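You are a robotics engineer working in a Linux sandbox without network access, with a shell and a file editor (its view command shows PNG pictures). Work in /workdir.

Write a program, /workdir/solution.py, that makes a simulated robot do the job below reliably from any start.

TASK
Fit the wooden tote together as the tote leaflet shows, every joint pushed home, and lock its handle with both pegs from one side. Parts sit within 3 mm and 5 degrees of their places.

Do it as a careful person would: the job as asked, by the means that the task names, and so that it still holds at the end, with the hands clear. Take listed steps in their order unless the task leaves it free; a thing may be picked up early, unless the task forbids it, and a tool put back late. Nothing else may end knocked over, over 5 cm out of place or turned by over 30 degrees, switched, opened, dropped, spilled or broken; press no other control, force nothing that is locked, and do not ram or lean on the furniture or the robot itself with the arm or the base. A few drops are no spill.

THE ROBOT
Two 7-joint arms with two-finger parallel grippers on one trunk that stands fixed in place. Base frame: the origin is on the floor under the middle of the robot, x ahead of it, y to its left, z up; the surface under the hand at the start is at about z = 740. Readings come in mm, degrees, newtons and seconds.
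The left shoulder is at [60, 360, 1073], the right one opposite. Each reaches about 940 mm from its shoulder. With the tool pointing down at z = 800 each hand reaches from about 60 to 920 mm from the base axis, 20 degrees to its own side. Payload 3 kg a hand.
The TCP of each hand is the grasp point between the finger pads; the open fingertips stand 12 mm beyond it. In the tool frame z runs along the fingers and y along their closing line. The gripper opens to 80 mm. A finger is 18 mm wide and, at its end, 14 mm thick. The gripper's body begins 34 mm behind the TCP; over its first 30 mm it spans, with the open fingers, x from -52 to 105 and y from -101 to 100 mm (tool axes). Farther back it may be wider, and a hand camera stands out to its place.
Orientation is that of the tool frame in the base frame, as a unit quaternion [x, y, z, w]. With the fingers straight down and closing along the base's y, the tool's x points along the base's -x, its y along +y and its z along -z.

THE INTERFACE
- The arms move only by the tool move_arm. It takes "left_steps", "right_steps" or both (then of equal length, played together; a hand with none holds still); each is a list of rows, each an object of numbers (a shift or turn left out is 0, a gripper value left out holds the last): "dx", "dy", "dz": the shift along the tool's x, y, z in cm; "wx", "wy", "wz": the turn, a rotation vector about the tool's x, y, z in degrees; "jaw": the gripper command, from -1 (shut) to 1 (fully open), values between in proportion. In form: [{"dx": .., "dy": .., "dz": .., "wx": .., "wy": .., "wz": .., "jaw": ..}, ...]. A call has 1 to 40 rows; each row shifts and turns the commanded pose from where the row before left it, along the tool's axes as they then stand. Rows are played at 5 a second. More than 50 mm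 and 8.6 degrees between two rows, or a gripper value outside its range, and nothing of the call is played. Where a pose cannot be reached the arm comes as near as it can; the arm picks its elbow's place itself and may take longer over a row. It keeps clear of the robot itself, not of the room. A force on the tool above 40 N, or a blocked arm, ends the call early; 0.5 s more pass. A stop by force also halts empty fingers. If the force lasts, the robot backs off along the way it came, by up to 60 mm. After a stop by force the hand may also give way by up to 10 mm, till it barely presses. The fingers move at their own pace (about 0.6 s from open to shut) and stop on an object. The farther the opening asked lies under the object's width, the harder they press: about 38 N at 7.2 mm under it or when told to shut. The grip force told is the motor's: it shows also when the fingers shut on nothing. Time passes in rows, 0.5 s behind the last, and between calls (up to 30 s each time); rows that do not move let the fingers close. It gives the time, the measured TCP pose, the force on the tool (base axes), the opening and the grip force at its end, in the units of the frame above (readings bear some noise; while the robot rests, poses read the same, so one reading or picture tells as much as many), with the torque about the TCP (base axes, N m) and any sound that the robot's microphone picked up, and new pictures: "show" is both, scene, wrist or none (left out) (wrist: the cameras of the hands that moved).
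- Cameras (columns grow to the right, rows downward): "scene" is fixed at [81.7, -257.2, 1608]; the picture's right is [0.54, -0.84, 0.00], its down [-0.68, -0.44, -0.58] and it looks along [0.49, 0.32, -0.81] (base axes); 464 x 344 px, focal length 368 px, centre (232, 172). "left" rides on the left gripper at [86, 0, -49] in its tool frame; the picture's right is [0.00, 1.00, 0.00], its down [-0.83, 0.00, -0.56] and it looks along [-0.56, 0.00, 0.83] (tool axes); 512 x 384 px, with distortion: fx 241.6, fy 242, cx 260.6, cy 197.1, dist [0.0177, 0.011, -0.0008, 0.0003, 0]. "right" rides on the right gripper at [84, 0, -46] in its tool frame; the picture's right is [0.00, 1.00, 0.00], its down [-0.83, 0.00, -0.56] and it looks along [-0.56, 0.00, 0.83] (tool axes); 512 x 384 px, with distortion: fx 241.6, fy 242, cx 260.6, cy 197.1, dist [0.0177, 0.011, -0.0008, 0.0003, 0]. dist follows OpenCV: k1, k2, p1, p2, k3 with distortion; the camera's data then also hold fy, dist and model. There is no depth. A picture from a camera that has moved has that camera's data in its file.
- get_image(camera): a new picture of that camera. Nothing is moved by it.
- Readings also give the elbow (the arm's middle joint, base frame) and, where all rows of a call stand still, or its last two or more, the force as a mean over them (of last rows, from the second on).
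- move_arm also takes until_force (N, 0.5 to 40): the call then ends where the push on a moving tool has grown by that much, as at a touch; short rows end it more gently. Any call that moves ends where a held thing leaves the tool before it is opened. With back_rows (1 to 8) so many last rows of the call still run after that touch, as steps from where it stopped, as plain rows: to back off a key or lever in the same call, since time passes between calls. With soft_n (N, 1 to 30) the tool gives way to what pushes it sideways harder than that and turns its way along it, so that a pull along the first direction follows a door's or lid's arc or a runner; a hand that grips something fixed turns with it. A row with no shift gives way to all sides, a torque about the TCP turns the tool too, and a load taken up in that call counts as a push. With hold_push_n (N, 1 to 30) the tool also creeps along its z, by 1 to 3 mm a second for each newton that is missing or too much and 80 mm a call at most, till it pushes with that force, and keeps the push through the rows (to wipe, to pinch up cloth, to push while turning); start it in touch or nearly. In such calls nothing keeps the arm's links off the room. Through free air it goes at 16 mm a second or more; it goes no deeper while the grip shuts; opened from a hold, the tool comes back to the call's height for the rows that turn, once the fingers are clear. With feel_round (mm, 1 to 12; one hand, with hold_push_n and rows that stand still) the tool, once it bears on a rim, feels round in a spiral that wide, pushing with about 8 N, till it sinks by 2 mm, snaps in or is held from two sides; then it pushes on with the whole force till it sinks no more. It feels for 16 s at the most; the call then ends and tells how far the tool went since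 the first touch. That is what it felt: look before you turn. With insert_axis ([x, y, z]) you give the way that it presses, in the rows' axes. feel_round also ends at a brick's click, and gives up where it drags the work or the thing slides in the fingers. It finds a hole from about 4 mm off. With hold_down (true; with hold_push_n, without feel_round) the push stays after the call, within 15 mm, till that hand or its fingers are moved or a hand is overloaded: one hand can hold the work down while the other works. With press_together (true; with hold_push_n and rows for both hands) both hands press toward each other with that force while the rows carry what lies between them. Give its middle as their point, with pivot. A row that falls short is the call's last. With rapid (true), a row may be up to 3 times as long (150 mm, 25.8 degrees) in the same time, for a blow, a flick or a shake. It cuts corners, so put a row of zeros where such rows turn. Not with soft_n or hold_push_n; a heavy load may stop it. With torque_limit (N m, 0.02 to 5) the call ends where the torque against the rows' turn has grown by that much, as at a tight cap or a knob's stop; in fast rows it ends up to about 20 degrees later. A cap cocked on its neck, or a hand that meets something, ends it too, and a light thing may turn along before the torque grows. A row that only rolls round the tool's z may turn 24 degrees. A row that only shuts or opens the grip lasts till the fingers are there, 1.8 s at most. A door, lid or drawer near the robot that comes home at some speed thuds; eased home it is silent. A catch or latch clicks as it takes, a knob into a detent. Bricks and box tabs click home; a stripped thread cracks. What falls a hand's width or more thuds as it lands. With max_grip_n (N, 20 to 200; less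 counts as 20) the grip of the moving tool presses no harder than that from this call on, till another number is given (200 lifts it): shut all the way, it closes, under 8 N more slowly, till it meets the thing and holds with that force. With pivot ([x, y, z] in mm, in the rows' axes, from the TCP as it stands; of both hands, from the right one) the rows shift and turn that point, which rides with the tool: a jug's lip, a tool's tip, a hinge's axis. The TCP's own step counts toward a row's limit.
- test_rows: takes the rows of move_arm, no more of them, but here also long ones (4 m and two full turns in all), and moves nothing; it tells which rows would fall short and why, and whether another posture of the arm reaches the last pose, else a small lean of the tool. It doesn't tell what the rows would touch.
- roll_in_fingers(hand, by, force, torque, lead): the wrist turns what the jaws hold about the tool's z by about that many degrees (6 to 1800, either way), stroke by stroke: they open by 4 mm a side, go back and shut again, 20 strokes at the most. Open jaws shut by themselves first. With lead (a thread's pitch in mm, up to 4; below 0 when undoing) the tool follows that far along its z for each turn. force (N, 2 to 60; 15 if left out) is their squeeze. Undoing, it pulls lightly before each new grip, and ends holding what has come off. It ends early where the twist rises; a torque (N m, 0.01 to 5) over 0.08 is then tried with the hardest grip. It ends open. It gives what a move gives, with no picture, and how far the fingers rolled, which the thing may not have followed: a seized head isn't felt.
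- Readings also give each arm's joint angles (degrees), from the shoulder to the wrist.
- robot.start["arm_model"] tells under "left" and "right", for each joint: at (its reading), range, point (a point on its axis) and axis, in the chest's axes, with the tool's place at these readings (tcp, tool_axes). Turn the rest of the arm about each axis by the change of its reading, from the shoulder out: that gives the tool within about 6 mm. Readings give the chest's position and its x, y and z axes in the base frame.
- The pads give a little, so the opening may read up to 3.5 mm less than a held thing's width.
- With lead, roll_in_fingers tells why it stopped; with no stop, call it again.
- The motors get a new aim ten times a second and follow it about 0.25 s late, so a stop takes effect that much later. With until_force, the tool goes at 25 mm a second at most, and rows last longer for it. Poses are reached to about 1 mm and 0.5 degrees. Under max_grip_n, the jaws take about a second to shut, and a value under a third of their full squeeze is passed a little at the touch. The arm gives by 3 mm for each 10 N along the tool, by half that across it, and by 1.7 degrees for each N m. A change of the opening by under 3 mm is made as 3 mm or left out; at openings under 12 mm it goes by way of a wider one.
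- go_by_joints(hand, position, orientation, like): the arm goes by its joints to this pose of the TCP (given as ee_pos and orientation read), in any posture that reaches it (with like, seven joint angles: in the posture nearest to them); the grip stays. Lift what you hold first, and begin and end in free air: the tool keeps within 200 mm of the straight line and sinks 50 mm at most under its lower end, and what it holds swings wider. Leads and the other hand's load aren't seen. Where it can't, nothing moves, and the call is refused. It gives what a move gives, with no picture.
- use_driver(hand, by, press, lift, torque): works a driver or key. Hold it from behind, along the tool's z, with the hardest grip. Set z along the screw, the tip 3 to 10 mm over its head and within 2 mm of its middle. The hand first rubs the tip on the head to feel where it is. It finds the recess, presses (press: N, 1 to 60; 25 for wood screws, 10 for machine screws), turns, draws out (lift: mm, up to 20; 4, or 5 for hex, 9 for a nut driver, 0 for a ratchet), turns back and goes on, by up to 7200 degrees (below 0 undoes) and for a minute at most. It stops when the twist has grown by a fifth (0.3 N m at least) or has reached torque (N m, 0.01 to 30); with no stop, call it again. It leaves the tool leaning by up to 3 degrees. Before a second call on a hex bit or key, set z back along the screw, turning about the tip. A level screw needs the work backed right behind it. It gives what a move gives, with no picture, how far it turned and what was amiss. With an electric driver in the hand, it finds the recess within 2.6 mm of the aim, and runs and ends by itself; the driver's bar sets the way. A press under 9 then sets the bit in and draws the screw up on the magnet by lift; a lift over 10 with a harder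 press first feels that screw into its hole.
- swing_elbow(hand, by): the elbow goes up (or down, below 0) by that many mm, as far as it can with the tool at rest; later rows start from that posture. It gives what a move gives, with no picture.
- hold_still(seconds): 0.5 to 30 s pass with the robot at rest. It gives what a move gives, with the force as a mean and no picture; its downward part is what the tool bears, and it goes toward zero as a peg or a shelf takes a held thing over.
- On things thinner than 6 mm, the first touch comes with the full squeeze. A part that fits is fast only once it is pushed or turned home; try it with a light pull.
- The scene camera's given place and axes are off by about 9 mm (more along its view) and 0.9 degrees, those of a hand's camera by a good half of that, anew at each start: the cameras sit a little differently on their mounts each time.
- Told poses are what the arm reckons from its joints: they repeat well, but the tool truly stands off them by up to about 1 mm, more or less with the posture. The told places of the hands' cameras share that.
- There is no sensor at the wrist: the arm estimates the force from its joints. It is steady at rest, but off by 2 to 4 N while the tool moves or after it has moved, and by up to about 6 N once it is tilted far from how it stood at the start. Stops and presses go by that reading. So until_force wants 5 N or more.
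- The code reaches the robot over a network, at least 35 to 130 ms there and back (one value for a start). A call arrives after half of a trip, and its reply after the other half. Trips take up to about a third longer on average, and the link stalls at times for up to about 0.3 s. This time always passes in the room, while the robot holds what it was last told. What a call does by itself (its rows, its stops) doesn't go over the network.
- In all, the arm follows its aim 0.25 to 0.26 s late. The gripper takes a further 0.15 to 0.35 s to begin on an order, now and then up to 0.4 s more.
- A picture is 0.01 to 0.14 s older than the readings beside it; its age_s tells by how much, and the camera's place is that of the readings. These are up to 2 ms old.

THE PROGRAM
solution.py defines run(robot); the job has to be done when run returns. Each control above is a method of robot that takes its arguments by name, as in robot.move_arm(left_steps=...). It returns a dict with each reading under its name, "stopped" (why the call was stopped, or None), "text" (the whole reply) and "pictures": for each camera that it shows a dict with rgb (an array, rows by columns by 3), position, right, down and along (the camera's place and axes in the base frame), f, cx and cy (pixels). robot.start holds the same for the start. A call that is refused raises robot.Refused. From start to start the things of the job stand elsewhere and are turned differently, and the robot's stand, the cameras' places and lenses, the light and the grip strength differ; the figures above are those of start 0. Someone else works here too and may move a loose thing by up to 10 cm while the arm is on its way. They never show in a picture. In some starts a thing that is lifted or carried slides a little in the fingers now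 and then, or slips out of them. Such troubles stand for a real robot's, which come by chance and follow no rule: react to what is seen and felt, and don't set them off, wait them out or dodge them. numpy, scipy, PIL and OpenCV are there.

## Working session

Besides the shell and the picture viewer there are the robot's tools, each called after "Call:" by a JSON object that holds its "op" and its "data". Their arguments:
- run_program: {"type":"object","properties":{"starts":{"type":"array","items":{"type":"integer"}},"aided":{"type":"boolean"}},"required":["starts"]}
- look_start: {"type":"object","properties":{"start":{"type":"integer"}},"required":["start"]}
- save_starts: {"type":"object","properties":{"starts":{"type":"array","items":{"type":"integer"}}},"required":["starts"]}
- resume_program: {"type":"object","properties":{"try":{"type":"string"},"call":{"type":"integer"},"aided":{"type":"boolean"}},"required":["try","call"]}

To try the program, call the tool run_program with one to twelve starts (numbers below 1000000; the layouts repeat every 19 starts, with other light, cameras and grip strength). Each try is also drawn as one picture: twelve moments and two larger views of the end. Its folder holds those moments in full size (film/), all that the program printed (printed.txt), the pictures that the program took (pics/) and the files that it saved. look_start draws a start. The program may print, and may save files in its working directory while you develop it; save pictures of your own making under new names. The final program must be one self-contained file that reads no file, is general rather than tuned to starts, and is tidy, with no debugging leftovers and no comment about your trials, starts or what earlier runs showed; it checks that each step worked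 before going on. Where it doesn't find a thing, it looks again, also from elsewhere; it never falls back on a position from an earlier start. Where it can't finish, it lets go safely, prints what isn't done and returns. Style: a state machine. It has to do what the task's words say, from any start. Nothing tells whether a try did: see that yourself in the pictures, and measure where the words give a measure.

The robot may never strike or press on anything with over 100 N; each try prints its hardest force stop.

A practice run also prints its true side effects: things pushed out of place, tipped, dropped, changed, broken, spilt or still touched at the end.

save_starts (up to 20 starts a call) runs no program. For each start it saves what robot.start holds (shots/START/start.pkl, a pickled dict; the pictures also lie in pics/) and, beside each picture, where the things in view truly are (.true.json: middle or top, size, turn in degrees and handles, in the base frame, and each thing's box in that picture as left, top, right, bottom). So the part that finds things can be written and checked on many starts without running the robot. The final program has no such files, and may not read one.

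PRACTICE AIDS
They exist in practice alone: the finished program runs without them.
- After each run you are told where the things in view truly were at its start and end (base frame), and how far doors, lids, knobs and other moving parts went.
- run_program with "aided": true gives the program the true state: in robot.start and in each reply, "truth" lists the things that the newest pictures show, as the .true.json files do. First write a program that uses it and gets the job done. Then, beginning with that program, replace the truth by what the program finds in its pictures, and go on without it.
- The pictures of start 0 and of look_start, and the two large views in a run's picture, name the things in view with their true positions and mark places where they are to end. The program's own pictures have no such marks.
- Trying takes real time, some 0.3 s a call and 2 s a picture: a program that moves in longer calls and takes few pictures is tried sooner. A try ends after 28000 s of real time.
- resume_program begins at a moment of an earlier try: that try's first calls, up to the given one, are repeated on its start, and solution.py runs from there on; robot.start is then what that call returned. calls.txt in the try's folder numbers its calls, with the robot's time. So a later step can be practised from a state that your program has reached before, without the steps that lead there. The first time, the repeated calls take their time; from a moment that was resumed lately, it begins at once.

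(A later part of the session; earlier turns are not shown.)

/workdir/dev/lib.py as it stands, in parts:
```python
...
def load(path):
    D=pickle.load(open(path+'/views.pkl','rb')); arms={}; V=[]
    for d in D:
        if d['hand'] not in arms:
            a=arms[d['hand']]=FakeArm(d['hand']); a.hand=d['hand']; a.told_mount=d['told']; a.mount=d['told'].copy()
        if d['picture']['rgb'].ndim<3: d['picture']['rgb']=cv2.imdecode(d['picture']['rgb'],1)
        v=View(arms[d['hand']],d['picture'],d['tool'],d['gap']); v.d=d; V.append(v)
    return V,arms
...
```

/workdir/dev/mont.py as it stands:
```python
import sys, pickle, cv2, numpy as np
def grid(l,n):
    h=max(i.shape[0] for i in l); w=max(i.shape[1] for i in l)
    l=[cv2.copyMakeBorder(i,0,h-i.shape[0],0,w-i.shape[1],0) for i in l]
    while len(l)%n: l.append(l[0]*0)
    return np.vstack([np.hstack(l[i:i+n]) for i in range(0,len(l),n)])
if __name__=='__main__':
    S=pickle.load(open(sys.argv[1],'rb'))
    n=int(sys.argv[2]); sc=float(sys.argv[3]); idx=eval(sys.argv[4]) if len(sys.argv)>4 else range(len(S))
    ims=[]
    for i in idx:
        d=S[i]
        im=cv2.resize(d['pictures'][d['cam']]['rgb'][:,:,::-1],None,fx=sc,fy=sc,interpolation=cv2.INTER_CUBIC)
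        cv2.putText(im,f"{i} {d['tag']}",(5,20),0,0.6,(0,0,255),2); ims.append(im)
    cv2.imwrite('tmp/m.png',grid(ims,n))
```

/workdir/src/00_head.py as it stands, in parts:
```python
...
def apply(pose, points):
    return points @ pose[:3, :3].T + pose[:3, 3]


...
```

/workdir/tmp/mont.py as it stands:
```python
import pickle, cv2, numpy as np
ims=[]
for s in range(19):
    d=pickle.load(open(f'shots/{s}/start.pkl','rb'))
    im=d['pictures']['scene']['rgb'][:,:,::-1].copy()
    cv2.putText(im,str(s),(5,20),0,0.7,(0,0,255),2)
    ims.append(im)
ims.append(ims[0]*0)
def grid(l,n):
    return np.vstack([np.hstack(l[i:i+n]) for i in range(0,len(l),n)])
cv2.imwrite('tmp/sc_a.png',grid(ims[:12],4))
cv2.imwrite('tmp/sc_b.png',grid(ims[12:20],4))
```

Call:
{"op": "run_program", "data": {"starts": [19,22,23,24,25,26,27,28,29,30,31,32], "aided": true}}

```text
start 19: the program ran to its end; ended at 557 s after 387 calls; force stops 0; side effects: none; picture: runs/034_start19/film.png
truly, at the start (base frame, mm): tote floor middle [545.0, 139.0, 749.0], turned -162.0 degrees; tote end middle [640.0, 558.0, 819.0], turned -26.0 degrees; tote side middle [651.0, -138.0, 788.0], turned -87.0 degrees; tote divider middle [594.0, 465.0, 788.0], turned -26.0 degrees; locking peg middle [466.0, -100.0, 760.0], turned 88.0 degrees; tote end middle [617.0, 511.0, 819.0], turned -26.0 degrees; tote side middle [703.0, -136.0, 788.0], turned -87.0 degrees; tote divider middle [572.0, 420.0, 788.0], turned -26.0 degrees; locking peg middle [465.0, -149.0, 760.0], turned 88.0 degrees; tote lid middle [759.0, 242.0, 756.0], turned 6.0 degrees; tote handle middle [776.0, -18.0, 755.0], turned 90.0 degrees; wing nut middle [559.0, -380.0, 752.0], turned 110.0 degrees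; peg rest middle [469.0, -125.0, 750.0], turned -92.0 degrees; round spacer middle [632.0, -385.0, 750.0], turned 90.0 degrees; tote leaflet middle [945.0, 179.0, 873.0], turned -92.0 degrees; short board stand middle [677.0, -137.0, 758.0], turned 3.0 degrees
truly, at the end (base frame, mm): tote floor middle [545.0, 139.0, 749.0], turned -162.0 degrees; tote end middle [640.0, 170.0, 817.0], turned 108.0 degrees; tote side middle [530.0, 187.0, 786.0], turned -162.0 degrees; tote divider middle [581.0, 151.0, 786.0], turned -72.0 degrees; locking peg middle [642.0, 163.0, 877.0], turned -162.0 degrees; tote end middle [450.0, 108.0, 817.0], turned 108.0 degrees; tote side middle [561.0, 92.0, 786.0], turned -162.0 degrees; tote divider middle [509.0, 127.0, 786.0], turned -72.0 degrees; locking peg middle [452.0, 102.0, 877.0], turned -162.0 degrees; tote lid middle [545.0, 139.0, 824.0], turned 18.0 degrees; tote handle middle [545.0, 139.0, 878.0], turned -162.0 degrees; wing nut middle [559.0, -455.0, 752.0], turned 110.0 degrees; wing nut middle [559.0, -380.0, 752.0], turned 110.0 degrees

start 22: the program ran to its end; ended at 587 s after 409 calls; force stops 0; side effects: tote peg2 is still touched; picture: runs/034_start22/film.png
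truly, at the start (base frame, mm): tote floor middle [594.0, 193.0, 749.0], turned -85.0 degrees; tote end middle [655.0, 546.0, 819.0], turned 11.0 degrees; tote side middle [658.0, -154.0, 788.0], turned -91.0 degrees; tote divider middle [674.0, 444.0, 788.0], turned 11.0 degrees; locking peg middle [579.0, -81.0, 760.0], turned 53.0 degrees; tote end middle [665.0, 495.0, 819.0], turned 11.0 degrees; tote side middle [710.0, -155.0, 788.0], turned -91.0 degrees; tote divider middle [683.0, 395.0, 788.0], turned 11.0 degrees; locking peg middle [550.0, -120.0, 760.0], turned 53.0 degrees; tote lid middle [743.0, 260.0, 756.0], turned -3.0 degrees; tote handle middle [793.0, -30.0, 755.0], turned -92.0 degrees; peg rest middle [567.0, -102.0, 750.0], turned -127.0 degrees; wing nut middle [559.0, -380.0, 752.0], turned 110.0 degrees; short board stand middle [684.0, -154.0, 758.0], turned -1.0 degrees; round spacer middle [632.0, -385.0, 750.0], turned 90.0 degrees; long board stand middle [669.0, 470.0, 758.0], turned -79.0 degrees
truly, at the end (base frame, mm): tote floor middle [619.0, 194.0, 749.0], turned -90.0 degrees; tote end middle [619.0, 94.0, 817.0], turned -180.0 degrees; tote side middle [669.0, 195.0, 786.0], turned -90.0 degrees; tote divider middle [618.0, 156.0, 786.0], turned 0.0 degrees; locking peg middle [579.0, -81.0, 760.0], turned 54.0 degrees; tote end middle [620.0, 295.0, 817.0], turned 0.0 degrees; tote side middle [569.0, 194.0, 786.0], turned -90.0 degrees; tote divider middle [619.0, 232.0, 786.0], turned 0.0 degrees; locking peg middle [500.0, 282.0, 927.0], turned 101.0 degrees; tote lid middle [619.0, 195.0, 824.0], turned 90.0 degrees; tote handle middle [619.0, 195.0, 878.0], turned -90.0 degrees; long board stand middle [669.0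, 471.0, 758.0], turned -79.0 degrees; peg rest middle [567.0, -103.0, 750.0], turned -126.0 degrees; wing nut middle [559.0, -455.0, 752.0], turned 110.0 degrees; wing nut middle [559.0, -380.0, 752.0], turned 110.0 degrees

start 23: the program ran to its end; ended at 645 s after 464 calls; force stops 0; side effects: tote peg1 is still touched; picture: runs/034_start23/film.png
truly, at the start (base frame, mm): tote floor middle [561.0, 33.0, 749.0], turned -47.0 degrees; tote end middle [586.0, 491.0, 819.0], turned 0.0 degrees; tote side middle [650.0, -221.0, 788.0], turned -91.0 degrees; tote divider middle [586.0, 387.0, 788.0], turned 0.0 degrees; locking peg middle [555.0, -185.0, 760.0], turned 79.0 degrees; tote end middle [586.0, 439.0, 819.0], turned 0.0 degrees; tote side middle [702.0, -222.0, 788.0], turned -91.0 degrees; tote divider middle [585.0, 337.0, 788.0], turned 0.0 degrees; locking peg middle [546.0, -233.0, 760.0], turned 79.0 degrees; tote lid middle [742.0, 276.0, 756.0], turned -13.0 degrees; tote handle middle [798.0, -22.0, 755.0], turned -88.0 degrees; wing nut middle [559.0, -430.0, 752.0], turned 110.0 degrees; peg rest middle [554.0, -210.0, 750.0], turned -101.0 degrees; wing nut middle [559.0, -505.0, 752.0], turned 110.0 degrees; round spacer middle [632.0, -435.0, 750.0], turned 90.0 degrees; long board stand middle [586.0, 414.0, 758.0], turned -90.0 degrees
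truly, at the end (base frame, mm): tote floor middle [583.0, 55.0, 749.0], turned -50.0 degrees; tote end middle [647.0, -22.0, 817.0], turned -139.0 degrees; tote side middle [544.0, 22.0, 786.0], turned 130.0 degrees; tote divider middle [558.0, 84.0, 786.0], turned 40.0 degrees; locking peg middle [438.0, 55.0, 928.0], turned 137.0 degrees; tote end middle [518.0, 131.0, 817.0], turned -139.0 degrees; tote side middle [620.0, 87.0, 786.0], turned -50.0 degrees; tote divider middle [607.0, 26.0, 786.0], turned 41.0 degrees; locking peg middle [641.0, -27.0, 877.0], turned 130.0 degrees; tote lid middle [582.0, 55.0, 824.0], turned -50.0 degrees; tote handle middle [582.0, 55.0, 878.0], turned 130.0 degrees; peg rest middle [554.0, -210.0, 750.0], turned -101.0 degrees; short board stand middle [676.0, -222.0, 758.0], turned -1.0 degrees

start 24: the program ran to its end; ended at 594 s after 418 calls; force stops 0; side effects: none; picture: runs/034_start24/film.png
truly, at the start (base frame, mm): tote floor middle [585.0, 162.0, 749.0], turned 29.0 degrees; tote end middle [672.0, 570.0, 819.0], turned -21.0 degrees; tote side middle [708.0, -29.0, 788.0], turned -84.0 degrees; tote divider middle [634.0, 473.0, 788.0], turned -21.0 degrees; locking peg middle [621.0, -109.0, 760.0], turned 65.0 degrees; tote end middle [653.0, 521.0, 819.0], turned -21.0 degrees; tote side middle [760.0, -24.0, 788.0], turned -84.0 degrees; tote divider middle [616.0, 426.0, 788.0], turned -21.0 degrees; locking peg middle [600.0, -153.0, 760.0], turned 65.0 degrees; tote lid middle [810.0, 394.0, 756.0], turned 179.0 degrees; tote handle middle [851.0, -106.0, 755.0], turned 86.0 degrees; wing nut middle [609.0, -380.0, 752.0], turned 110.0 degrees; peg rest middle [613.0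, -133.0, 750.0], turned -115.0 degrees; round spacer middle [682.0, -385.0, 750.0], turned 90.0 degrees; wing nut middle [609.0, -455.0, 752.0], turned 110.0 degrees; round spacer middle [682.0, -455.0, 750.0], turned 90.0 degrees
truly, at the end (base frame, mm): tote floor middle [585.0, 161.0, 749.0], turned 29.0 degrees; tote end middle [673.0, 209.0, 817.0], turned 119.0 degrees; tote side middle [609.0, 117.0, 786.0], turned 29.0 degrees; tote divider middle [619.0, 179.0, 786.0], turned -61.0 degrees; locking peg middle [675.0, 204.0, 877.0], turned -151.0 degrees; tote end middle [496.0, 113.0, 817.0], turned 119.0 degrees; tote side middle [561.0, 205.0, 786.0], turned 29.0 degrees; tote divider middle [552.0, 143.0, 786.0], turned -61.0 degrees; locking peg middle [499.0, 107.0, 878.0], turned -151.0 degrees; tote lid middle [585.0, 161.0, 824.0], turned 28.0 degrees; tote handle middle [584.0, 161.0, 878.0], turned 29.0 degrees

start 25: the program ran to its end; ended at 565 s after 418 calls; force stops 0; side effects: tote peg2 is still touched; picture: runs/034_start25/film.png
truly, at the start (base frame, mm): tote floor middle [584.0, 42.0, 749.0], turned 123.0 degrees; tote end middle [582.0, 455.0, 819.0], turned 0.0 degrees; tote side middle [668.0, -197.0, 788.0], turned -86.0 degrees; tote divider middle [582.0, 351.0, 788.0], turned 0.0 degrees; locking peg middle [498.0, -183.0, 760.0], turned 103.0 degrees; tote end middle [582.0, 403.0, 819.0], turned 0.0 degrees; tote side middle [720.0, -194.0, 788.0], turned -86.0 degrees; tote divider middle [583.0, 301.0, 788.0], turned 0.0 degrees; locking peg middle [510.0, -231.0, 760.0], turned 103.0 degrees; tote lid middle [779.0, 177.0, 756.0], turned 2.0 degrees; tote handle middle [790.0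, -91.0, 755.0], turned -91.0 degrees; long board stand middle [582.0, 378.0, 758.0], turned -90.0 degrees; peg rest middle [507.0, -207.0, 750.0], turned -77.0 degrees; wing nut middle [559.0, -430.0, 752.0], turned 110.0 degrees; round spacer middle [632.0, -435.0, 750.0], turned 90.0 degrees; tote leaflet middle [941.0, 110.0, 873.0], turned -90.0 degrees
truly, at the end (base frame, mm): tote floor middle [603.0, 152.0, 782.0], turned 127.0 degrees; tote end middle [665.0, 38.0, 834.0], turned -148.0 degrees; tote side middle [567.0, 98.0, 837.0], turned -52.0 degrees; tote divider middle [587.0, 151.0, 865.0], turned 31.0 degrees; locking peg middle [499.0, -181.0, 760.0], turned 103.0 degrees; tote end middle [553.0, 180.0, 919.0], turned -149.0 degrees; tote side middle [650.0, 149.0, 862.0], turned -52.0 degrees; tote divider middle [630.0, 97.0, 833.0], turned 32.0 degrees; locking peg middle [588.0, 172.0, 986.0], turned -58.0 degrees; tote lid middle [609.0, 103.0, 883.0], turned -52.0 degrees; tote handle middle [611.0, 79.0, 930.0], turned 129.0 degrees; long board stand middle [582.0, 378.0, 758.0], turned -90.0 degrees; tote leaflet middle [941.0, 110.0, 873.0], turned -90.0 degrees; wing nut middle [559.0, -430.0, 752.0], turned 110.0 degrees

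start 26: the program ran to its end; ended at 590 s after 418 calls; force stops 0; side effects: none; picture: runs/034_start26/film.png
truly, at the start (base frame, mm): tote floor middle [499.0, 98.0, 749.0], turned -66.0 degrees; tote end middle [600.0, 444.0, 819.0], turned -33.0 degrees; tote side middle [655.0, -191.0, 788.0], turned -83.0 degrees; tote divider middle [544.0, 356.0, 788.0], turned -33.0 degrees; locking peg middle [467.0, -143.0, 760.0], turned 81.0 degrees; tote end middle [572.0, 400.0, 819.0], turned -33.0 degrees; tote side middle [707.0, -185.0, 788.0], turned -83.0 degrees; tote divider middle [517.0, 314.0, 788.0], turned -33.0 degrees; locking peg middle [460.0, -191.0, 760.0], turned 81.0 degrees; tote lid middle [745.0, 122.0, 756.0], turned 60.0 degrees; tote handle middle [789.0, -90.0, 755.0], turned -90.0 degrees; peg rest middle [466.0, -167.0, 750.0], turned -99.0 degrees; wing nut middle [559.0, -480.0, 752.0], turned 110.0 degrees; round spacer middle [632.0, -485.0, 750.0], turned 90.0 degrees; wing nut middle [559.0, -555.0, 752.0], turned 110.0 degrees; short board stand middle [681.0, -188.0, 758.0], turned 7.0 degrees
truly, at the end (base frame, mm): tote floor middle [498.0, 99.0, 749.0], turned -65.0 degrees; tote end middle [539.0, 8.0, 817.0], turned -155.0 degrees; tote side middle [543.0, 120.0, 786.0], turned -65.0 degrees; tote divider middle [481.0, 134.0, 786.0], turned 25.0 degrees; locking peg middle [461.0, 192.0, 877.0], turned -66.0 degrees; tote end middle [455.0, 190.0, 817.0], turned -155.0 degrees; tote side middle [452.0, 78.0, 786.0], turned -65.0 degrees; tote divider middle [513.0, 65.0, 786.0], turned 25.0 degrees; locking peg middle [545.0, 10.0, 877.0], turned -66.0 degrees; tote lid middle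 [497.0, 98.0, 824.0], turned -65.0 degrees; tote handle middle [497.0, 99.0, 878.0], turned -65.0 degrees

start 27: the program ran to its end; ended at 600 s after 424 calls; force stops 0; side effects: tote peg2 is still touched; tote end2 does not stay where it was left; picture: runs/034_start27/film.png
truly, at the start (base frame, mm): tote floor middle [600.0, 164.0, 749.0], turned 47.0 degrees; tote end middle [646.0, 514.0, 819.0], turned -19.0 degrees; tote side middle [696.0, -153.0, 788.0], turned -91.0 degrees; tote divider middle [612.0, 416.0, 788.0], turned -19.0 degrees; locking peg middle [519.0, -82.0, 760.0], turned 72.0 degrees; tote end middle [629.0, 465.0, 819.0], turned -19.0 degrees; tote side middle [748.0, -154.0, 788.0], turned -91.0 degrees; tote divider middle [595.0, 369.0, 788.0], turned -19.0 degrees; locking peg middle [504.0, -128.0, 760.0], turned 72.0 degrees; tote lid middle [805.0, 346.0, 756.0], turned -5.0 degrees; tote handle middle [818.0, -38.0, 755.0], turned -89.0 degrees; wing nut middle [609.0, -430.0, 752.0], turned 110.0 degrees; round spacer middle [682.0, -435.0, 750.0], turned 90.0 degrees; short board stand middle [722.0, -153.0, 758.0], turned -1.0 degrees; long board stand middle [620.0, 441.0, 758.0], turned -109.0 degrees; round spacer middle [752.0, -435.0, 750.0], turned 90.0 degrees
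truly, at the end (base frame, mm): tote floor middle [643.0, 107.0, 749.0], turned 52.0 degrees; tote end middle [702.0, 207.0, 838.0], turned 142.0 degrees; tote side middle [609.0, 149.0, 798.0], turned -129.0 degrees; tote divider middle [622.0, 92.0, 818.0], turned -37.0 degrees; locking peg middle [520.0, -81.0, 760.0], turned 71.0 degrees; tote end middle [576.0, 53.0, 853.0], turned -37.0 degrees; tote side middle [683.0, 93.0, 834.0], turned -129.0 degrees; tote divider middle [670.0, 150.0, 813.0], turned 143.0 degrees; locking peg middle [599.0, 41.0, 933.0], turned -126.0 degrees; tote lid middle [636.0, 133.0, 852.0], turned 51.0 degrees; tote handle middle [625.0, 149.0, 902.0], turned -130.0 degrees; peg rest middle [515.0, -106.0, 750.0], turned -109.0 degrees; short board stand middle [722.0, -153.0, 758.0], turned -1.0 degrees; tote leaflet middle [989.0, 31.0, 873.0], turned -90.0 degrees

start 28: the program ran to its end; ended at 713 s after 505 calls; force stops 0; side effects: tote peg2 is still touched; tote end2 does not stay where it was left; picture: runs/034_start28/film.png
truly, at the start (base frame, mm): tote floor middle [495.0, 185.0, 749.0], turned -5.0 degrees; tote end middle [639.0, 511.0, 819.0], turned 5.0 degrees; tote side middle [641.0, -120.0, 788.0], turned -90.0 degrees; tote divider middle [647.0, 408.0, 788.0], turned 5.0 degrees; locking peg middle [515.0, -43.0, 760.0], turned 70.0 degrees; tote end middle [643.0, 460.0, 819.0], turned 5.0 degrees; tote side middle [693.0, -120.0, 788.0], turned -90.0 degrees; tote divider middle [652.0, 358.0, 788.0], turned 5.0 degrees; locking peg middle [498.0, -89.0, 760.0], turned 70.0 degrees; tote lid middle [757.0, 163.0, 756.0], turned -33.0 degrees; tote handle middle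 [784.0, -69.0, 755.0], turned 100.0 degrees; round spacer middle [632.0, -385.0, 750.0], turned 90.0 degrees; wing nut middle [559.0, -380.0, 752.0], turned 110.0 degrees; round spacer middle [702.0, -385.0, 750.0], turned 90.0 degrees; round spacer middle [632.0, -455.0, 750.0], turned 90.0 degrees; wing nut middle [559.0, -455.0, 752.0], turned 110.0 degrees
truly, at the end (base frame, mm): tote floor middle [511.0, 245.0, 749.0], turned -9.0 degrees; tote end middle [408.0, 263.0, 834.0], turned -102.0 degrees; tote side middle [498.0, 198.0, 794.0], turned 166.0 degrees; tote divider middle [472.0, 255.0, 806.0], turned -102.0 degrees; locking peg middle [401.0, 254.0, 894.0], turned -17.0 degrees; tote end middle [601.0, 213.0, 842.0], turned -102.0 degrees; tote side middle [519.0, 292.0, 821.0], turned -14.0 degrees; tote divider middle [545.0, 236.0, 809.0], turned -102.0 degrees; locking peg middle [601.0, 252.0, 922.0], turned -12.0 degrees; tote lid middle [503.0, 236.0, 845.0], turned -13.0 degrees; tote handle middle [497.0, 222.0, 897.0], turned 165.0 degrees; long board stand middle [645.0, 435.0, 758.0], turned -85.0 degrees; tote leaflet middle [945.0, 183.0, 873.0], turned -91.0 degrees; peg rest middle [509.0, -68.0, 750.0], turned -109.0 degrees; short board stand middle [667.0, -120.0, 758.0], turned 0.0 degrees; wing nut middle [559.0, -455.0, 752.0], turned 110.0 degrees

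start 29: the program ran to its end; ended at 625 s after 454 calls; force stops 0; side effects: tote peg1 is still touched; picture: runs/034_start29/film.png
truly, at the start (base frame, mm): tote floor middle [455.0, 157.0, 749.0], turned 11.0 degrees; tote end middle [587.0, 451.0, 819.0], turned -26.0 degrees; tote side middle [645.0, -102.0, 788.0], turned -90.0 degrees; tote divider middle [542.0, 358.0, 788.0], turned -26.0 degrees; locking peg middle [565.0, -55.0, 760.0], turned 68.0 degrees; tote end middle [565.0, 405.0, 819.0], turned -26.0 degrees; tote side middle [697.0, -102.0, 788.0], turned -90.0 degrees; tote divider middle [520.0, 313.0, 788.0], turned -26.0 degrees; locking peg middle [546.0, -101.0, 760.0], turned 68.0 degrees; tote lid middle [776.0, 340.0, 756.0], turned 10.0 degrees; tote handle middle [757.0, 54.0, 755.0], turned -93.0 degrees; long board stand middle [554.0, 382.0, 758.0], turned -116.0 degrees; peg rest middle [558.0, -79.0, 750.0], turned -112.0 degrees; wing nut middle [559.0, -330.0, 752.0], turned 110.0 degrees; short board stand middle [671.0, -102.0, 758.0], turned 0.0 degrees; round spacer middle [632.0, -335.0, 750.0], turned 90.0 degrees
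truly, at the end (base frame, mm): tote floor middle [448.0, 180.0, 749.0], turned 8.0 degrees; tote end middle [348.0, 166.0, 817.0], turned -82.0 degrees; tote side middle [455.0, 130.0, 786.0], turned -172.0 degrees; tote divider middle [410.0, 175.0, 786.0], turned -81.0 degrees; locking peg middle [364.0, 62.0, 930.0], turned -171.0 degrees; tote end middle [547.0, 194.0, 817.0], turned 99.0 degrees; tote side middle [440.0, 229.0, 786.0], turned 8.0 degrees; tote divider middle [485.0, 185.0, 786.0], turned 99.0 degrees; locking peg middle [547.0, 188.0, 877.0], turned -172.0 degrees; tote lid middle [448.0, 181.0, 824.0], turned -172.0 degrees; tote handle middle [447.0, 180.0, 878.0], turned 8.0 degrees; peg rest middle [559.0, -79.0, 750.0], turned -112.0 degrees; short board stand middle [670.0, -102.0, 758.0], turned 1.0 degrees; long board stand middle [554.0, 382.0, 758.0], turned -116.0 degrees; wing nut middle [559.0, -330.0, 752.0], turned 110.0 degrees; wing nut middle [559.0, -405.0, 752.0], turned 110.0 degrees

start 30: the program ran to its end; ended at 386 s after 267 calls; force stops 3, the hardest at 42 N; side effects: tote divider1 is still touched; picture: runs/034_start30/film.png
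truly, at the start (base frame, mm): tote floor middle [624.0, 83.0, 749.0], turned -89.0 degrees; tote end middle [609.0, 436.0, 819.0], turned 26.0 degrees; tote side middle [700.0, -224.0, 788.0], turned -112.0 degrees; tote divider middle [654.0, 343.0, 788.0], turned 26.0 degrees; locking peg middle [519.0, -197.0, 760.0], turned 97.0 degrees; tote end middle [631.0, 389.0, 819.0], turned 26.0 degrees; tote side middle [748.0, -243.0, 788.0], turned -112.0 degrees; tote divider middle [676.0, 298.0, 788.0], turned 26.0 degrees; locking peg middle [525.0, -246.0, 760.0], turned 97.0 degrees; tote lid middle [774.0, 142.0, 756.0], turned -17.0 degrees; tote handle middle [444.0, 66.0, 755.0], turned -70.0 degrees; peg rest middle [525.0, -221.0, 750.0], turned -83.0 degrees; tote leaflet middle [952.0, 74.0, 873.0], turned -90.0 degrees; long board stand middle [642.0, 367.0, 758.0], turned -64.0 degrees; wing nut middle [559.0, -480.0, 752.0], turned 110.0 degrees; round spacer middle [632.0, -485.0, 750.0], turned 90.0 degrees
truly, at the end (base frame, mm): tote floor middle [609.0, 95.0, 749.0], turned -87.0 degrees; tote end middle [614.0, -5.0, 817.0], turned 3.0 degrees; tote side middle [658.0, 97.0, 786.0], turned -87.0 degrees; tote divider middle [626.0, 119.0, 925.0], turned -177.0 degrees; locking peg middle [519.0, -197.0, 760.0], turned 97.0 degrees; tote end middle [603.0, 195.0, 817.0], turned 3.0 degrees; tote side middle [559.0, 92.0, 786.0], turned -87.0 degrees; tote divider middle [621.0, 164.0, 934.0], turned -177.0 degrees; locking peg middle [525.0, -246.0, 760.0], turned 97.0 degrees; tote lid middle [774.0, 142.0, 756.0], turned -17.0 degrees; tote handle middle [444.0, 66.0, 755.0], turned -70.0 degrees; long board stand middle [637.0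, 110.0, 874.0], turned 92.0 degrees; tote leaflet middle [952.0, 74.0, 873.0], turned -90.0 degrees; short board stand middle [724.0, -234.0, 758.0], turned -22.0 degrees; peg rest middle [525.0, -221.0, 750.0], turned -83.0 degrees

start 31: the program ran to its end; ended at 539 s after 393 calls; force stops 0; side effects: none; picture: runs/034_start31/film.png
truly, at the start (base frame, mm): tote floor middle [491.0, 181.0, 749.0], turned -59.0 degrees; tote end middle [605.0, 529.0, 819.0], turned -2.0 degrees; tote side middle [649.0, -110.0, 788.0], turned -87.0 degrees; tote divider middle [601.0, 425.0, 788.0], turned -2.0 degrees; locking peg middle [533.0, -162.0, 760.0], turned 83.0 degrees; tote end middle [603.0, 477.0, 819.0], turned -2.0 degrees; tote side middle [700.0, -107.0, 788.0], turned -87.0 degrees; tote divider middle [600.0, 375.0, 788.0], turned -2.0 degrees; locking peg middle [527.0, -211.0, 760.0], turned 83.0 degrees; tote lid middle [719.0, 165.0, 756.0], turned -64.0 degrees; tote handle middle [778.0, -58.0, 755.0], turned 90.0 degrees; long board stand middle [602.0, 452.0, 758.0], turned -92.0 degrees; peg rest middle [533.0, -187.0, 750.0], turned -97.0 degrees; wing nut middle [559.0, -380.0, 752.0], turned 110.0 degrees; round spacer middle [632.0, -385.0, 750.0], turned 90.0 degrees; wing nut middle [559.0, -455.0, 752.0], turned 110.0 degrees
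truly, at the end (base frame, mm): tote floor middle [491.0, 182.0, 749.0], turned -59.0 degrees; tote end middle [440.0, 268.0, 817.0], turned -149.0 degrees; tote side middle [534.0, 208.0, 786.0], turned -59.0 degrees; tote divider middle [511.0, 150.0, 786.0], turned 31.0 degrees; locking peg middle [434.0, 265.0, 877.0], turned 121.0 degrees; tote end middle [543.0, 96.0, 817.0], turned 31.0 degrees; tote side middle [448.0, 156.0, 786.0], turned -59.0 degrees; tote divider middle [471.0, 215.0, 786.0], turned 31.0 degrees; locking peg middle [538.0, 94.0, 877.0], turned 121.0 degrees; tote lid middle [491.0, 182.0, 824.0], turned -59.0 degrees; tote handle middle [492.0, 182.0, 878.0], turned 121.0 degrees; wing nut middle [559.0, -455.0, 752.0], turned 110.0 degrees

start 32: the program ran to its end; ended at 257 s after 176 calls; force stops 0; side effects: tote side2 is still touched; picture: runs/034_start32/film.png
truly, at the start (base frame, mm): tote floor middle [529.0, 172.0, 749.0], turned -146.0 degrees; tote end middle [646.0, 535.0, 819.0], turned 18.0 degrees; tote side middle [652.0, -161.0, 788.0], turned -96.0 degrees; tote divider middle [678.0, 436.0, 788.0], turned 18.0 degrees; locking peg middle [566.0, -158.0, 760.0], turned 72.0 degrees; tote end middle [662.0, 486.0, 819.0], turned 18.0 degrees; tote side middle [704.0, -167.0, 788.0], turned -96.0 degrees; tote divider middle [693.0, 388.0, 788.0], turned 18.0 degrees; locking peg middle [551.0, -205.0, 760.0], turned 72.0 degrees; tote lid middle [761.0, 211.0, 756.0], turned -13.0 degrees; tote handle middle [792.0, -25.0, 755.0], turned -85.0 degrees; wing nut middle [559.0, -380.0, 752.0], turned 110.0 degrees; round spacer middle [632.0, -385.0, 750.0], turned 90.0 degrees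; wing nut middle [559.0, -455.0, 752.0], turned 110.0 degrees; round spacer middle [632.0, -455.0, 750.0], turned 90.0 degrees; round spacer middle [702.0, -385.0, 750.0], turned 90.0 degrees
truly, at the end (base frame, mm): tote floor middle [529.0, 173.0, 749.0], turned -146.0 degrees; tote end middle [635.0, 248.0, 892.0], turned 130.0 degrees; tote side middle [652.0, -161.0, 788.0], turned -96.0 degrees; tote divider middle [678.0, 436.0, 788.0], turned 18.0 degrees; locking peg middle [566.0, -158.0, 760.0], turned 72.0 degrees; tote end middle [469.0, 137.0, 893.0], turned -51.0 degrees; tote side middle [584.0, 154.0, 897.0], turned 34.0 degrees; tote divider middle [693.0, 388.0, 788.0], turned 18.0 degrees; locking peg middle [551.0, -205.0, 760.0], turned 72.0 degrees; tote lid middle [761.0, 211.0, 756.0], turned -13.0 degrees; tote handle middle [792.0, -25.0, 755.0], turned -85.0 degrees; long board stand middle [670.0, 462.0, 758.0], turned -72.0 degrees; tote leaflet middle [941.0, 160.0, 873.0], turned -90.0 degrees; short board stand middle [678.0, -164.0, 758.0], turned -6.0 degrees; peg rest middle [562.0, -183.0, 750.0], turned -108.0 degrees
```

```bash
cd /workdir; for s in 22 23 25 27 28 29; do echo "# $s"; grep -E "choose peg|tip|BLOCK|Troub|LOST|STOP" runs/034_start$s/log.txt | cut -c1-110 | head -14; done
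```

```text
# 22
choose peg left 2.4 ((-12.0, 0, 0), 180, 0, 0, 0) 0
    tip -2 68 0.97 [ 0.1 -0.2 -0.1] [-3.  -0.6  0.2] [-2.4 -0.6  1.3]
    tip -2 69 0.96 [ 0.4  0.2 -0.1] [-3.1 -0.3 -0.2] [-3.3 -0.   0.5]
    tip 4 70 0.99 [ 1.   0.2 -0. ] [ 2.2 -0.3 -0.7] [-1.9 -0.9 -0.3]
    tip 9 71 0.94 [ 1.3  0.2 -0.1] [ 7.6  0.2 -0.9] [-3.7  0.8  0.4]
    tip 17 72 0.96 [ 1.5  0.1 -0.4] [16.  -0.1 -1.3] [-1.8 -0.4 -0.4]
    tip 26 73 0.78 [ 2.4  0.  -0.2] [24.4  0.  -2.1] [-1.5 -0.5 -0.6]
    tip 35 74 0.93 [ 1.4  0.2 -0.3] [35.8 -0.   0.7] [-1.6 -1.2 -0.5]
    tip 44 75 0.79 [ 2.   0.2 -0.2] [43.  -0.1 -0.1] [-4.  -0.5  0.6]
    tip 54 76 0.77 [ 5.4  0.  -0.3] [49.6  0.6  0.7] [-5.2  0.7 -0.4]
    tip 64.5 77 0.52 [15.5 -0.4 -0.2] [53.   1.6  1.5] [-6.   0.5  3.3]
    tip 65 78 0.34 [19.7  0.3  0.5] [59.9  2.6  0.7] [-5.8  0.4  2.8]
    PEG BLOCKED 59.897935711091364
    tip -2 79 0.96 [20.2 -0.4 -0. ] [-6.5 -0.6 -1. ] [-0.9 -2.7  0.1]
# 23
choose peg left 2.4 ((-12.0, 0, 0), 180, 0, 0, 0) 0
    tip -2 68 0.97 [ 0.4 -1.7 -0.7] [-2.8  2.   1.3] [-1.8 -0.1  0.9]
    tip -2 69 0.94 [ 0.6 -1.7 -0.7] [-3.3  0.6 -0.1] [-1.4 -2.   0.4]
    tip -2 70 0.94 [ 0.5 -1.7 -0.7] [-3.3  0.2  0.3] [-0.8 -1.2  0.9]
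    tip 4 71 0.85 [ 0.7 -1.4 -0.8] [ 2.5 -0.1 -0.8] [ 0.2 -0.8 -0.2]
    tip 9 72 0.97 [ 0.6 -1.6 -0.5] [ 7.1  0.2 -1.2] [-0.  -1.1  1.2]
    tip 17 73 0.92 [ 0.9 -1.3 -1. ] [14.8 -0.4 -1.2] [-1.2 -1.1  0.3]
    tip 26 74 0.77 [ 0.8 -1.1 -0.8] [23.9 -0.  -1.5] [-0.7 -0.8  0.2]
    tip 35 75 0.96 [ 1.  -0.9 -1. ] [32.8 -0.2 -1.5] [-1.7 -0.9  0.5]
    tip 44 76 0.95 [ 2.8 -1.5 -0.6] [38.8 -0.6 -1.3] [-4.2 -0.   0.8]
    tip 54 77 0.83 [ 4.8 -2.  -1.1] [50.9 -0.8 -0.9] [ 0.3 -2.2  2. ]
    tip 64.5 78 0.88 [ 4.7 -1.8 -1.4] [62.4 -1.4 -0.4] [-3.6 -1.2  4. ]
choose peg right 1.9 ((-12.0, 0, 0), 180, 0, 0, 0) 0
    tip -2 86 1.00 [-0.1  0.3 -0.2] [-2.   0.1 -0.3] [-1.8 -0.   0.4]
# 25
choose peg left 2.4 ((-12.0, 0, 0), 180, 0, 0, 0) 0
    tip -2 66 0.77 [ 1.8 -1.2  0.6] [-4.4  1.2 -1.8] [-0.6  0.  -0.6]
    tip -2 67 0.84 [ 1.8 -1.3  0.3] [-2.7  0.5  0.9] [0.2 0.3 0.9]
    tip -2 68 0.85 [ 1.4 -1.5  0.3] [-1.6 -0.4  0.5] [0.1 1.  1.5]
    tip -2 69 1.00 [ 1.3 -1.3  0.5] [-2.5 -0.1 -0.5] [-0.7  0.   1.2]
    tip 4 70 0.96 [ 2.  -0.9  0.7] [ 2.8  0.3 -0.9] [-0.4 -0.1 -1.4]
    tip 9 71 0.97 [ 0.8 -0.6  0.6] [ 9.5 -0.2 -1.1] [ 0.7  0.8 -1.2]
    tip 17 72 0.69 [ 0.2 -1.6 -1.1] [16.4  0.9  0.5] [-0.4  0.3 -1.7]
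    tip 26 73 0.56 [-0.1 -1.2 -1.2] [25.2  0.4  0.3] [-0.6 -0.5 -1.2]
    tip 35 74 0.88 [ 1.5 -0.6  0.3] [32.2  0.1 -1.6] [-0.3 -0.4 -0.2]
    tip 44 75 0.86 [ 4.3 -0.   0.8] [39.4 -0.5 -1.4] [-4.   0.7  0.2]
    tip 54 76 0.77 [15.5 -0.6  1.3] [41.  -0.5 -1.5] [-4.   0.4  2.8]
    PEG BLOCKED 41.028665302452325
    tip -2 77 0.96 [11.5 -0.8  0.4] [ 1.6  0.2 -1.3] [-0.9 -0.2  0. ]
# 27
choose peg left 2.4 ((-12.0, 0, 0), 180, 0, 0, 0) 0
    tip -2 69 0.97 [0.4 0.  0.1] [-2.7 -0.4 -0.3] [-0.4  0.4  0.4]
    tip 4 70 0.95 [ 1.9 -0.3 -0.4] [ 2.2 -0.1 -1. ] [ 0.7  1.3 -2.2]
    tip 9 71 0.73 [ 0.5 -0.2  0.1] [ 9.2 -0.3 -1.9] [-0.4 -0.  -1.8]
    tip 17 72 0.71 [ 0.9 -0.2 -0.3] [15.4 -0.2 -2.5] [ 0.  -1.2 -0.8]
    tip 26 73 0.79 [ 1.9 -0.1 -0.8] [23.3 -0.2 -2.8] [-0.  -0.4 -1.9]
    tip 35 74 0.97 [ 2.2 -0.3 -0.2] [34.8  0.1 -3.9] [-0.1 -0.6 -0.1]
    tip 44 75 0.92 [ 5.   0.2 -0. ] [39.5  0.2 -2.7] [-3.1  0.3  0.8]
    tip 54 76 0.71 [16.5  0.4  0.6] [41.3  1.1 -2.3] [-3.6 -0.4  3.2]
    PEG BLOCKED 41.31430193968095
    tip -2 77 0.95 [14.1  2.   1. ] [-0.9 -2.1 -2.8] [-3.   0.6  0.5]
    tip -2 78 0.95 [12.4  2.3 -0.2] [-1.7 -1.3 -1.2] [-0.4 -0.7  0.4]
    tip -2 79 1.00 [12.5  2.2 -0.1] [-3.2 -0.3 -0.7] [-0.2 -0.6  0.4]
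    tip -2 80 1.00 [12.5  2.3 -0.1] [-3.2 -0.2 -1. ] [-1.1 -1.3 -0. ]
# 28
Trouble: the end did not go in
Trouble: the end did not go in
choose peg right 2.4 ((-12.0, 0, 0), 180, 0, 0, 0) 0
    tip -2 75 0.97 [-1.  -0.3 -0.2] [-1.  -0.3 -0.9] [-1.9 -0.8 -0.4]
    tip -2 76 0.93 [-0.9 -0.2 -0.3] [-2.2 -0.4 -0.4] [-0.8 -0.9 -1.6]
    tip -2 77 0.91 [-0.9 -0.3 -0.4] [-2.   0.2  0.3] [ 0.2  0.2 -1.4]
    tip 4 78 0.93 [-0.4 -0.4 -0.2] [ 3.5  0.1 -0.5] [-1.1  0.7 -0.2]
    tip 9 79 0.76 [-1.1 -0.6 -1.2] [9.5 0.7 0.4] [-1.8 -0.6 -1.2]
    tip 17 80 0.58 [-2.  -0.3 -0.2] [17.5 -0.2 -0.7] [ 0.  -1.5 -1.2]
    tip 26 81 0.78 [-0.2 -0.3 -0.9] [23.7 -0.1 -0.8] [-0.7 -0.9 -1.2]
    tip 35 82 0.76 [-0.8 -0.2 -1.1] [35.1 -0.  -2.4] [-0.5  0.2 -1.1]
    tip 44 83 0.91 [-1.1 -0.3 -1.2] [43.4 -0.  -2.4] [-0.5 -1.5  0.1]
    tip 54 84 0.89 [-1.2 -0.5 -0.8] [53.2 -1.  -0.9] [-0.8 -2.3 -0.3]
    tip 64.5 85 0.86 [-1.1 -0.6 -0.7] [64.1 -0.2  0.3] [ 0.9 -0.6 -0.9]
# 29
choose peg left 2.4 ((-12.0, 0, 0), 180, 0, 0, 0) 0
    tip -2 66 0.97 [0.  0.1 0.1] [-3.3  0.3 -1.2] [-0.8  0.3 -0.2]
    tip -2 67 0.94 [ 0.2 -0.2 -0. ] [-3.1  0.  -0.1] [0.1 0.6 0.4]
    tip 4 68 0.97 [ 0.3 -0.1 -0. ] [ 3.  -0.3 -0.6] [ 0.1  0.2 -0.1]
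    tip 9 69 0.77 [-0.9 -0.1  0. ] [ 9.1  0.1 -1.1] [-0.3 -0.   0.7]
    tip 17 70 0.75 [ 0.4 -0.1 -0.7] [14.2 -0.4 -0.7] [-0.1 -0.6  0.2]
    tip 26 71 0.78 [ 0.6  0.3 -0.5] [24.6 -0.1 -1.5] [-0.5  0.6  0.2]
    tip 35 72 0.83 [ 0.6  0.1 -0.5] [34.9  0.1 -1.3] [-0.1  0.9  0.3]
    tip 44 73 0.88 [ 0.   0.1 -0.8] [44.3  0.  -1.1] [ 0.3 -0.2  0.1]
    tip 54 74 0.79 [ 3.1 -0.5 -0.2] [51.4 -0.1 -1. ] [ 0.5 -0.2  2. ]
    tip 64.5 75 0.84 [ 5.7 -0.4 -0.2] [61.2 -0.6  0.4] [-2.  -0.1  2.2]
    tip 65 76 0.89 [ 6.6 -0.5 -0.5] [63.2 -0.6  0.5] [-1.8 -0.4  2.1]
choose peg left 1.9 ((-12.0, 0, 0), 180, 0, 0, 0) 0
    tip -2 84 0.97 [ 0.3  0.6 -1.4] [-3.4 -0.2  0.8] [-0.5 -0.1  0.1]
```

```bash
cd /workdir/dev; cat > t13.py <<'EOF'
from lib import *
V,A=load('/workdir/runs/'+sys.argv[1])
print([t for t in V[int(sys.argv[2])].d['truth'] if 'peg' in t['name']][:1])
for i in range(int(sys.argv[2]),int(sys.argv[3])):
    d=V[i].d; tr=d['truth']; tool=d['tool']
    peg=min((p for k,p in d['things'] if k=='peg'),key=lambda p:np.linalg.norm(p[:3,3]-tool[:3,3]))
    g=lambda n:min((t for t in tr if t['name']==n),key=lambda t:np.linalg.norm(np.array(t['centre'])-tool[:3,3]),default=None)
    P,E,H=g('locking peg'),g('tote end'),g('tote handle')
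    est=apply(peg,np.array([23.5,0,0]))
    print(i,'tcp z %.1f'%tool[2,3],'est c z %.1f pitch %.1f'%(est[2],np.degrees(peg[2,0])),'| true',P and (P['centre'][2],P['size'],P['yaw']),E and (E['centre'][2],E['yaw']),H and H['centre'][2], round(d['gap'],1))
EOF
python t13.py 034_start27 66 77; python t13.py 034_start25 69 77
```

```text
[{'name': 'locking peg', 'centre': [520.0, -81.0, 760.0], 'size': [18.0, 18.0, 80.0], 'yaw': 71.0, 'tilt': 90, 'foot_top_z': [750.0, 770.0]}]
66 tcp z 927.6 est c z 927.4 pitch 0.2 | true (928.0, [18.0, 18.0, 80.0], -133.0) (817.0, -43.0) 878.0 17.0
67 tcp z 877.1 est c z 877.0 pitch 0.3 | true (878.0, [18.0, 18.0, 80.0], -133.0) (817.0, -43.0) 878.0 17.0
68 tcp z 877.3 est c z 877.2 pitch 0.2 | true (878.0, [18.0, 18.0, 80.0], -133.0) (817.0, -43.0) 878.0 17.0
69 tcp z 877.0 est c z 876.9 pitch 0.0 | true (878.0, [18.0, 18.0, 80.0], -133.0) (817.0, -43.0) 878.0 17.0
70 tcp z 876.4 est c z 876.0 pitch 0.0 | true (877.0, [18.0, 18.0, 80.0], -133.0) (817.0, -43.0) 878.0 17.0
71 tcp z 876.4 est c z 875.9 pitch -0.0 | true (877.0, [18.0, 18.0, 80.0], -133.0) (817.0, -43.0) 878.0 17.0
72 tcp z 876.3 est c z 875.5 pitch -0.4 | true (877.0, [18.0, 18.0, 80.0], -133.0) (817.0, -43.0) 878.0 17.0
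73 tcp z 876.3 est c z 875.2 pitch -0.8 | true (877.0, [18.0, 18.0, 80.0], -133.0) (817.0, -43.0) 878.0 17.0
74 tcp z 876.7 est c z 875.4 pitch -1.1 | true (877.0, [18.0, 18.0, 80.0], -133.0) (817.0, -43.0) 878.0 17.0
75 tcp z 877.6 est c z 875.7 pitch -2.6 | true (878.0, [18.0, 18.0, 80.0], -133.0) (817.0, -44.0) 878.0 17.0
76 tcp z 878.5 est c z 877.2 pitch -2.1 | true (879.0, [18.0, 18.0, 80.0], -134.0) (818.0, -45.0) 878.0 17.0
[{'name': 'locking peg', 'centre': [499.0, -181.0, 760.0], 'size': [18.0, 18.0, 80.0], 'yaw': 103.0, 'tilt': 90, 'foot_top_z': [750.0, 770.0]}]
69 tcp z 877.0 est c z 876.8 pitch 0.6 | true (877.0, [18.0, 18.0, 80.0], -56.0) (817.0, -146.0) 878.0 16.8
70 tcp z 877.2 est c z 877.1 pitch 0.3 | true (877.0, [18.0, 18.0, 80.0], -56.0) (817.0, -146.0) 878.0 16.8
71 tcp z 877.2 est c z 876.9 pitch 0.0 | true (877.0, [18.0, 18.0, 80.0], -56.0) (817.0, -146.0) 878.0 16.8
72 tcp z 877.6 est c z 877.2 pitch -0.0 | true (877.0, [18.0, 18.0, 80.0], -56.0) (817.0, -146.0) 878.0 16.8
73 tcp z 877.6 est c z 876.9 pitch -0.3 | true (877.0, [18.0, 18.0, 80.0], -56.0) (817.0, -146.0) 878.0 16.8
74 tcp z 877.9 est c z 876.9 pitch -0.6 | true (878.0, [18.0, 18.0, 80.0], -56.0) (817.0, -146.0) 878.0 16.8
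75 tcp z 878.4 est c z 877.3 pitch -0.8 | true (878.0, [18.0, 18.0, 80.0], -56.0) (817.0, -145.0) 878.0 16.8
76 tcp z 879.3 est c z 878.3 pitch -0.6 | true (878.0, [18.0, 18.0, 80.0], -55.0) (817.0, -144.0) 878.0 16.8
```

```bash
cd /workdir; echo "#30"; grep -n "choose divider" -A28 runs/034_start30/log.txt | cut -c1-150 | head -34; echo "#32"; grep -n "choose side" -A34 runs/034_start32/log.txt | cut -c1-150 | head -36
```

```text
#30
120:choose divider left 7.0 ((36, 0, 49), 0, 35, 0, 0) 23
121-== fetch t=236.1 real=271
122-  see divider 35 m 1.00/147 [-0.1  0.1  0.1  0.3  0.  -0.1] true-est [-0.   0.7  0.5]
123-  see divider 36 m 0.99/275 [-0.   0.1 -0.   0.1  0.1 -0. ] true-est [-0.   0.7  0.5]
124-  gap 11.8 [ 1.3 -0.8  1.4]
125-    STOP left stopped in row 4 (left hand): the held thing left the tool; the commanded pose is now the measured one
126-Trouble: the divider stuck as it was lifted
127-== recover t=257.1 real=288
128-LOST divider [686.1 358.2 848.6] yaw -153.67 tilt [33.15  0.62] from [654.08 342.35 759.43] yaw 25.95 tilt [-0.02  0.07]
129-REFIT 37 m 0.70/421 [12.5  0.5 -0.8  0.3 -0.9  0.1] true-est [ 0.2  0.1 -0.6]
130-== choose t=288.5 real=311
131:choose divider left 6.9 ((36, 0, 49), 0, 35, 0, 0) 23
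132-== fetch t=288.5 real=313
133-  see divider 43 m 1.00/147 [-0.   0.3 -0.   0.5 -0.  -0.1] true-est [0.  0.6 0.7]
134-  see divider 44 m 0.98/260 [-0.1  0.2 -0.1  0.1  0.1  0. ] true-est [0.1 0.5 0.8]
135-  gap 11.8 [ 1.7 -0.4  1.6]
136-    STOP left stopped in row 4 (left hand): the held thing left the tool; the commanded pose is now the measured one
137-Trouble: the divider stuck as it was lifted
138-== recover t=308.4 real=328
139-LOST divider [708.4 313.8 848.2] yaw -153.52 tilt [32.78  0.47] from [675.96 297.39 759.37] yaw 25.95 tilt [-0.02  0.07]
140-REFIT 45 m 0.74/598 [ 4.4 -0.4 -0.5 -0.2 -0.3  0.7] true-est [9.  5.1 1.2]
141-== choose t=341.9 real=351
142:choose divider left 7.0 ((-62, 0, 49), 180, 10, 0, 0) 23
143-== fetch t=341.9 real=352
144-  see divider 51 m 1.00/72 [ 2.1  0.7  0.  -0.  -0.1  0.1] true-est [-1.4 -0.4 -0.6]
145-  see divider 52 m 0.90/135 [ 0.1  0.   0.   0.  -0.2  0. ] true-est [-1.4 -0.4 -0.7]
146-  gap 11.8 [-0.5  1.4 -0.6]
147-  in hand 53 m 1.00/47 [-1.7 -0.2  5.4 -0.1  4.8  0. ] 11.8
148-== bring t=364.1 real=370
149-== align t=371.2 real=381
150-  in hand 54 m 0.69/47 [-5.3 -0.5  1.  -0.4  5.7  1.9] 14.4
151-  tote m 0.22/407 [-0.3 -0.6 -1.1  0.1 -0.2  0.6] true-est [-13.1  12.6   1.1]
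152-Trouble: the tote is not where it was
153-== recover t=372.1 real=383
#32
59:choose side right 1.5 ((0, 0, 42), 0, 0, 0, 0) 0
60-== fetch t=136.8 real=143
61-  see side 21 m 0.99/252 [-1.5  1.   0.6  0.8 -0.1 -0.1] true-est [ 0.7  0.8 -0.4]
62-  see side 22 m 0.97/491 [-0.3  0.2  0.2  0.4  0.1 -0. ] true-est [ 0.8  1.1 -0.6]
63-  gap 11.8 [-0.4  0.3 -0.9]
64-  in hand 23 m 0.94/66 [-0.7  0.5  0.7 -0.1  0.2 -0.3] 11.8
65-== bring t=157.9 real=160
66-== align t=163.8 real=167
67-  in hand 24 m 0.92/72 [-0.3  0.2  0.1 -1.1 -0.2  0.1] 11.8
68-  tote m 0.84/301 [-0.7 -0.1 -0.3  0.2 -0.  -0.1] true-est [-0.  -0.2  0.3]
69-  in hand 25 m 0.95/105 [ 0.1  0.2 -0.  -1.1  0.1  0. ] 11.8
70-  tote m 0.78/529 [-0.9 -0.3 -0.   0.2  0.  -0. ] true-est [0. 0. 0.]
71-  askew [ 0.41  0.24 -0.67  0.87 -0.12 -0.19]
72-  in hand 26 m 0.95/105 [ 0. -0. -0. -0.  0.  0.] 11.8
73-  tote m 0.81/801 [-0.8 -0.4  0.1  0.1  0.  -0.1] true-est [-0.2  0.2 -0.1]
74-  askew [ 0.01 -0.05 -0.   -0.11  0.22  0.12]
75-== insert t=171.3 real=177
76-    from [-0.09 -0.01 58.6 ]
77-     [ 6.   0.  52.3] [ 5.41 -0.15 55.5 ] [ 1.1 -0.5  5.4] [ 0.1   0.28 -0.23] 5.8
78-     [ 6.   0.6 52.3] [ 5.27  1.11 55.1 ] [ 0.  -0.   3.7] [0.07 0.2  0.12] 4.6
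79-     [ 6.  -0.6 52.3] [ 5.44 -0.65 55.2 ] [ 0.3 -0.2  6.6] [-0.1  -0.33 -0.16] 6.0
80-     [ 6.4  0.  52.3] [ 5.52  0.02 55.5 ] [ 0.3 -0.5  5. ] [-0.23 -0.03 -0.18] 5.6
81-     [ 6.   1.2 52.3] [ 4.79  1.39 54.5 ] [0.3 0.5 3.5] [ 0.13  0.18 -0.15] 3.9
82-     [ 6.  -1.2 52.3] [ 5.19 -1.56 55.6 ] [ 1.  -0.8  5.6] [ 0.13  0.01 -0.18] 6.0
83-     [ 7.2  0.  52.3] [ 5.96  0.33 55.3 ] [ 1.3 -0.5  6.5] [-0.17 -0.07 -0.08] 6.1
84-     [ 4.8  0.  52.3] [ 3.75 -0.12 55.5 ] [0.3 0.  7.2] [-0.05 -0.04 -0.02] 6.6
85-     [ 7.2  0.6 52.3] [ 6.45  1.27 54.5 ] [-0.   1.8  4.1] [ 0.12 -0.04 -0.08] 4.2
86-     [ 4.8 -0.6 52.3] [ 3.86 -0.68 55.5 ] [1.7 1.9 4.9] [-0.04 -0.21 -0.07] 5.5
87-     [ 7.2 -0.6 52.3] [ 6.38 -0.67 55.5 ] [2.1 0.6 4.7] [-0.07  0.12 -0.27] 5.4
88-     [ 4.8  0.6 52.3] [ 4.22  0.31 55.4 ] [0.  0.4 7.1] [-0.01 -0.07 -0.27] 6.5
89-     [ 6.   1.8 52.3] [ 6.06  1.67 52.2 ] [ 0.6 -0.9  1. ] [-0.05  0.12 -0.08] 0.4
90-     [ 6.   1.8 47. ] [ 6.17  1.85 47.  ] [-0.1 -1.1  0.7] [0.07 0.   0.06] 0.3
91-     [ 0.   1.8 24.3] [-0.67  1.66 27.51] [ 0.9 -2.6  6.5] [ 0.4   0.08 -0.11] 6.3
92-     [ 0.8  1.8 24.3] [ 0.08  1.88 27.31] [ 1.4 -1.   6. ] [ 0.16 -0.01 -0.11] 5.9
93-     [-0.8  1.8 24.3] [-1.66  1.6  27.61] [ 0.9 -0.7  5.4] [ 0.12  0.18 -0.12] 5.9
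```

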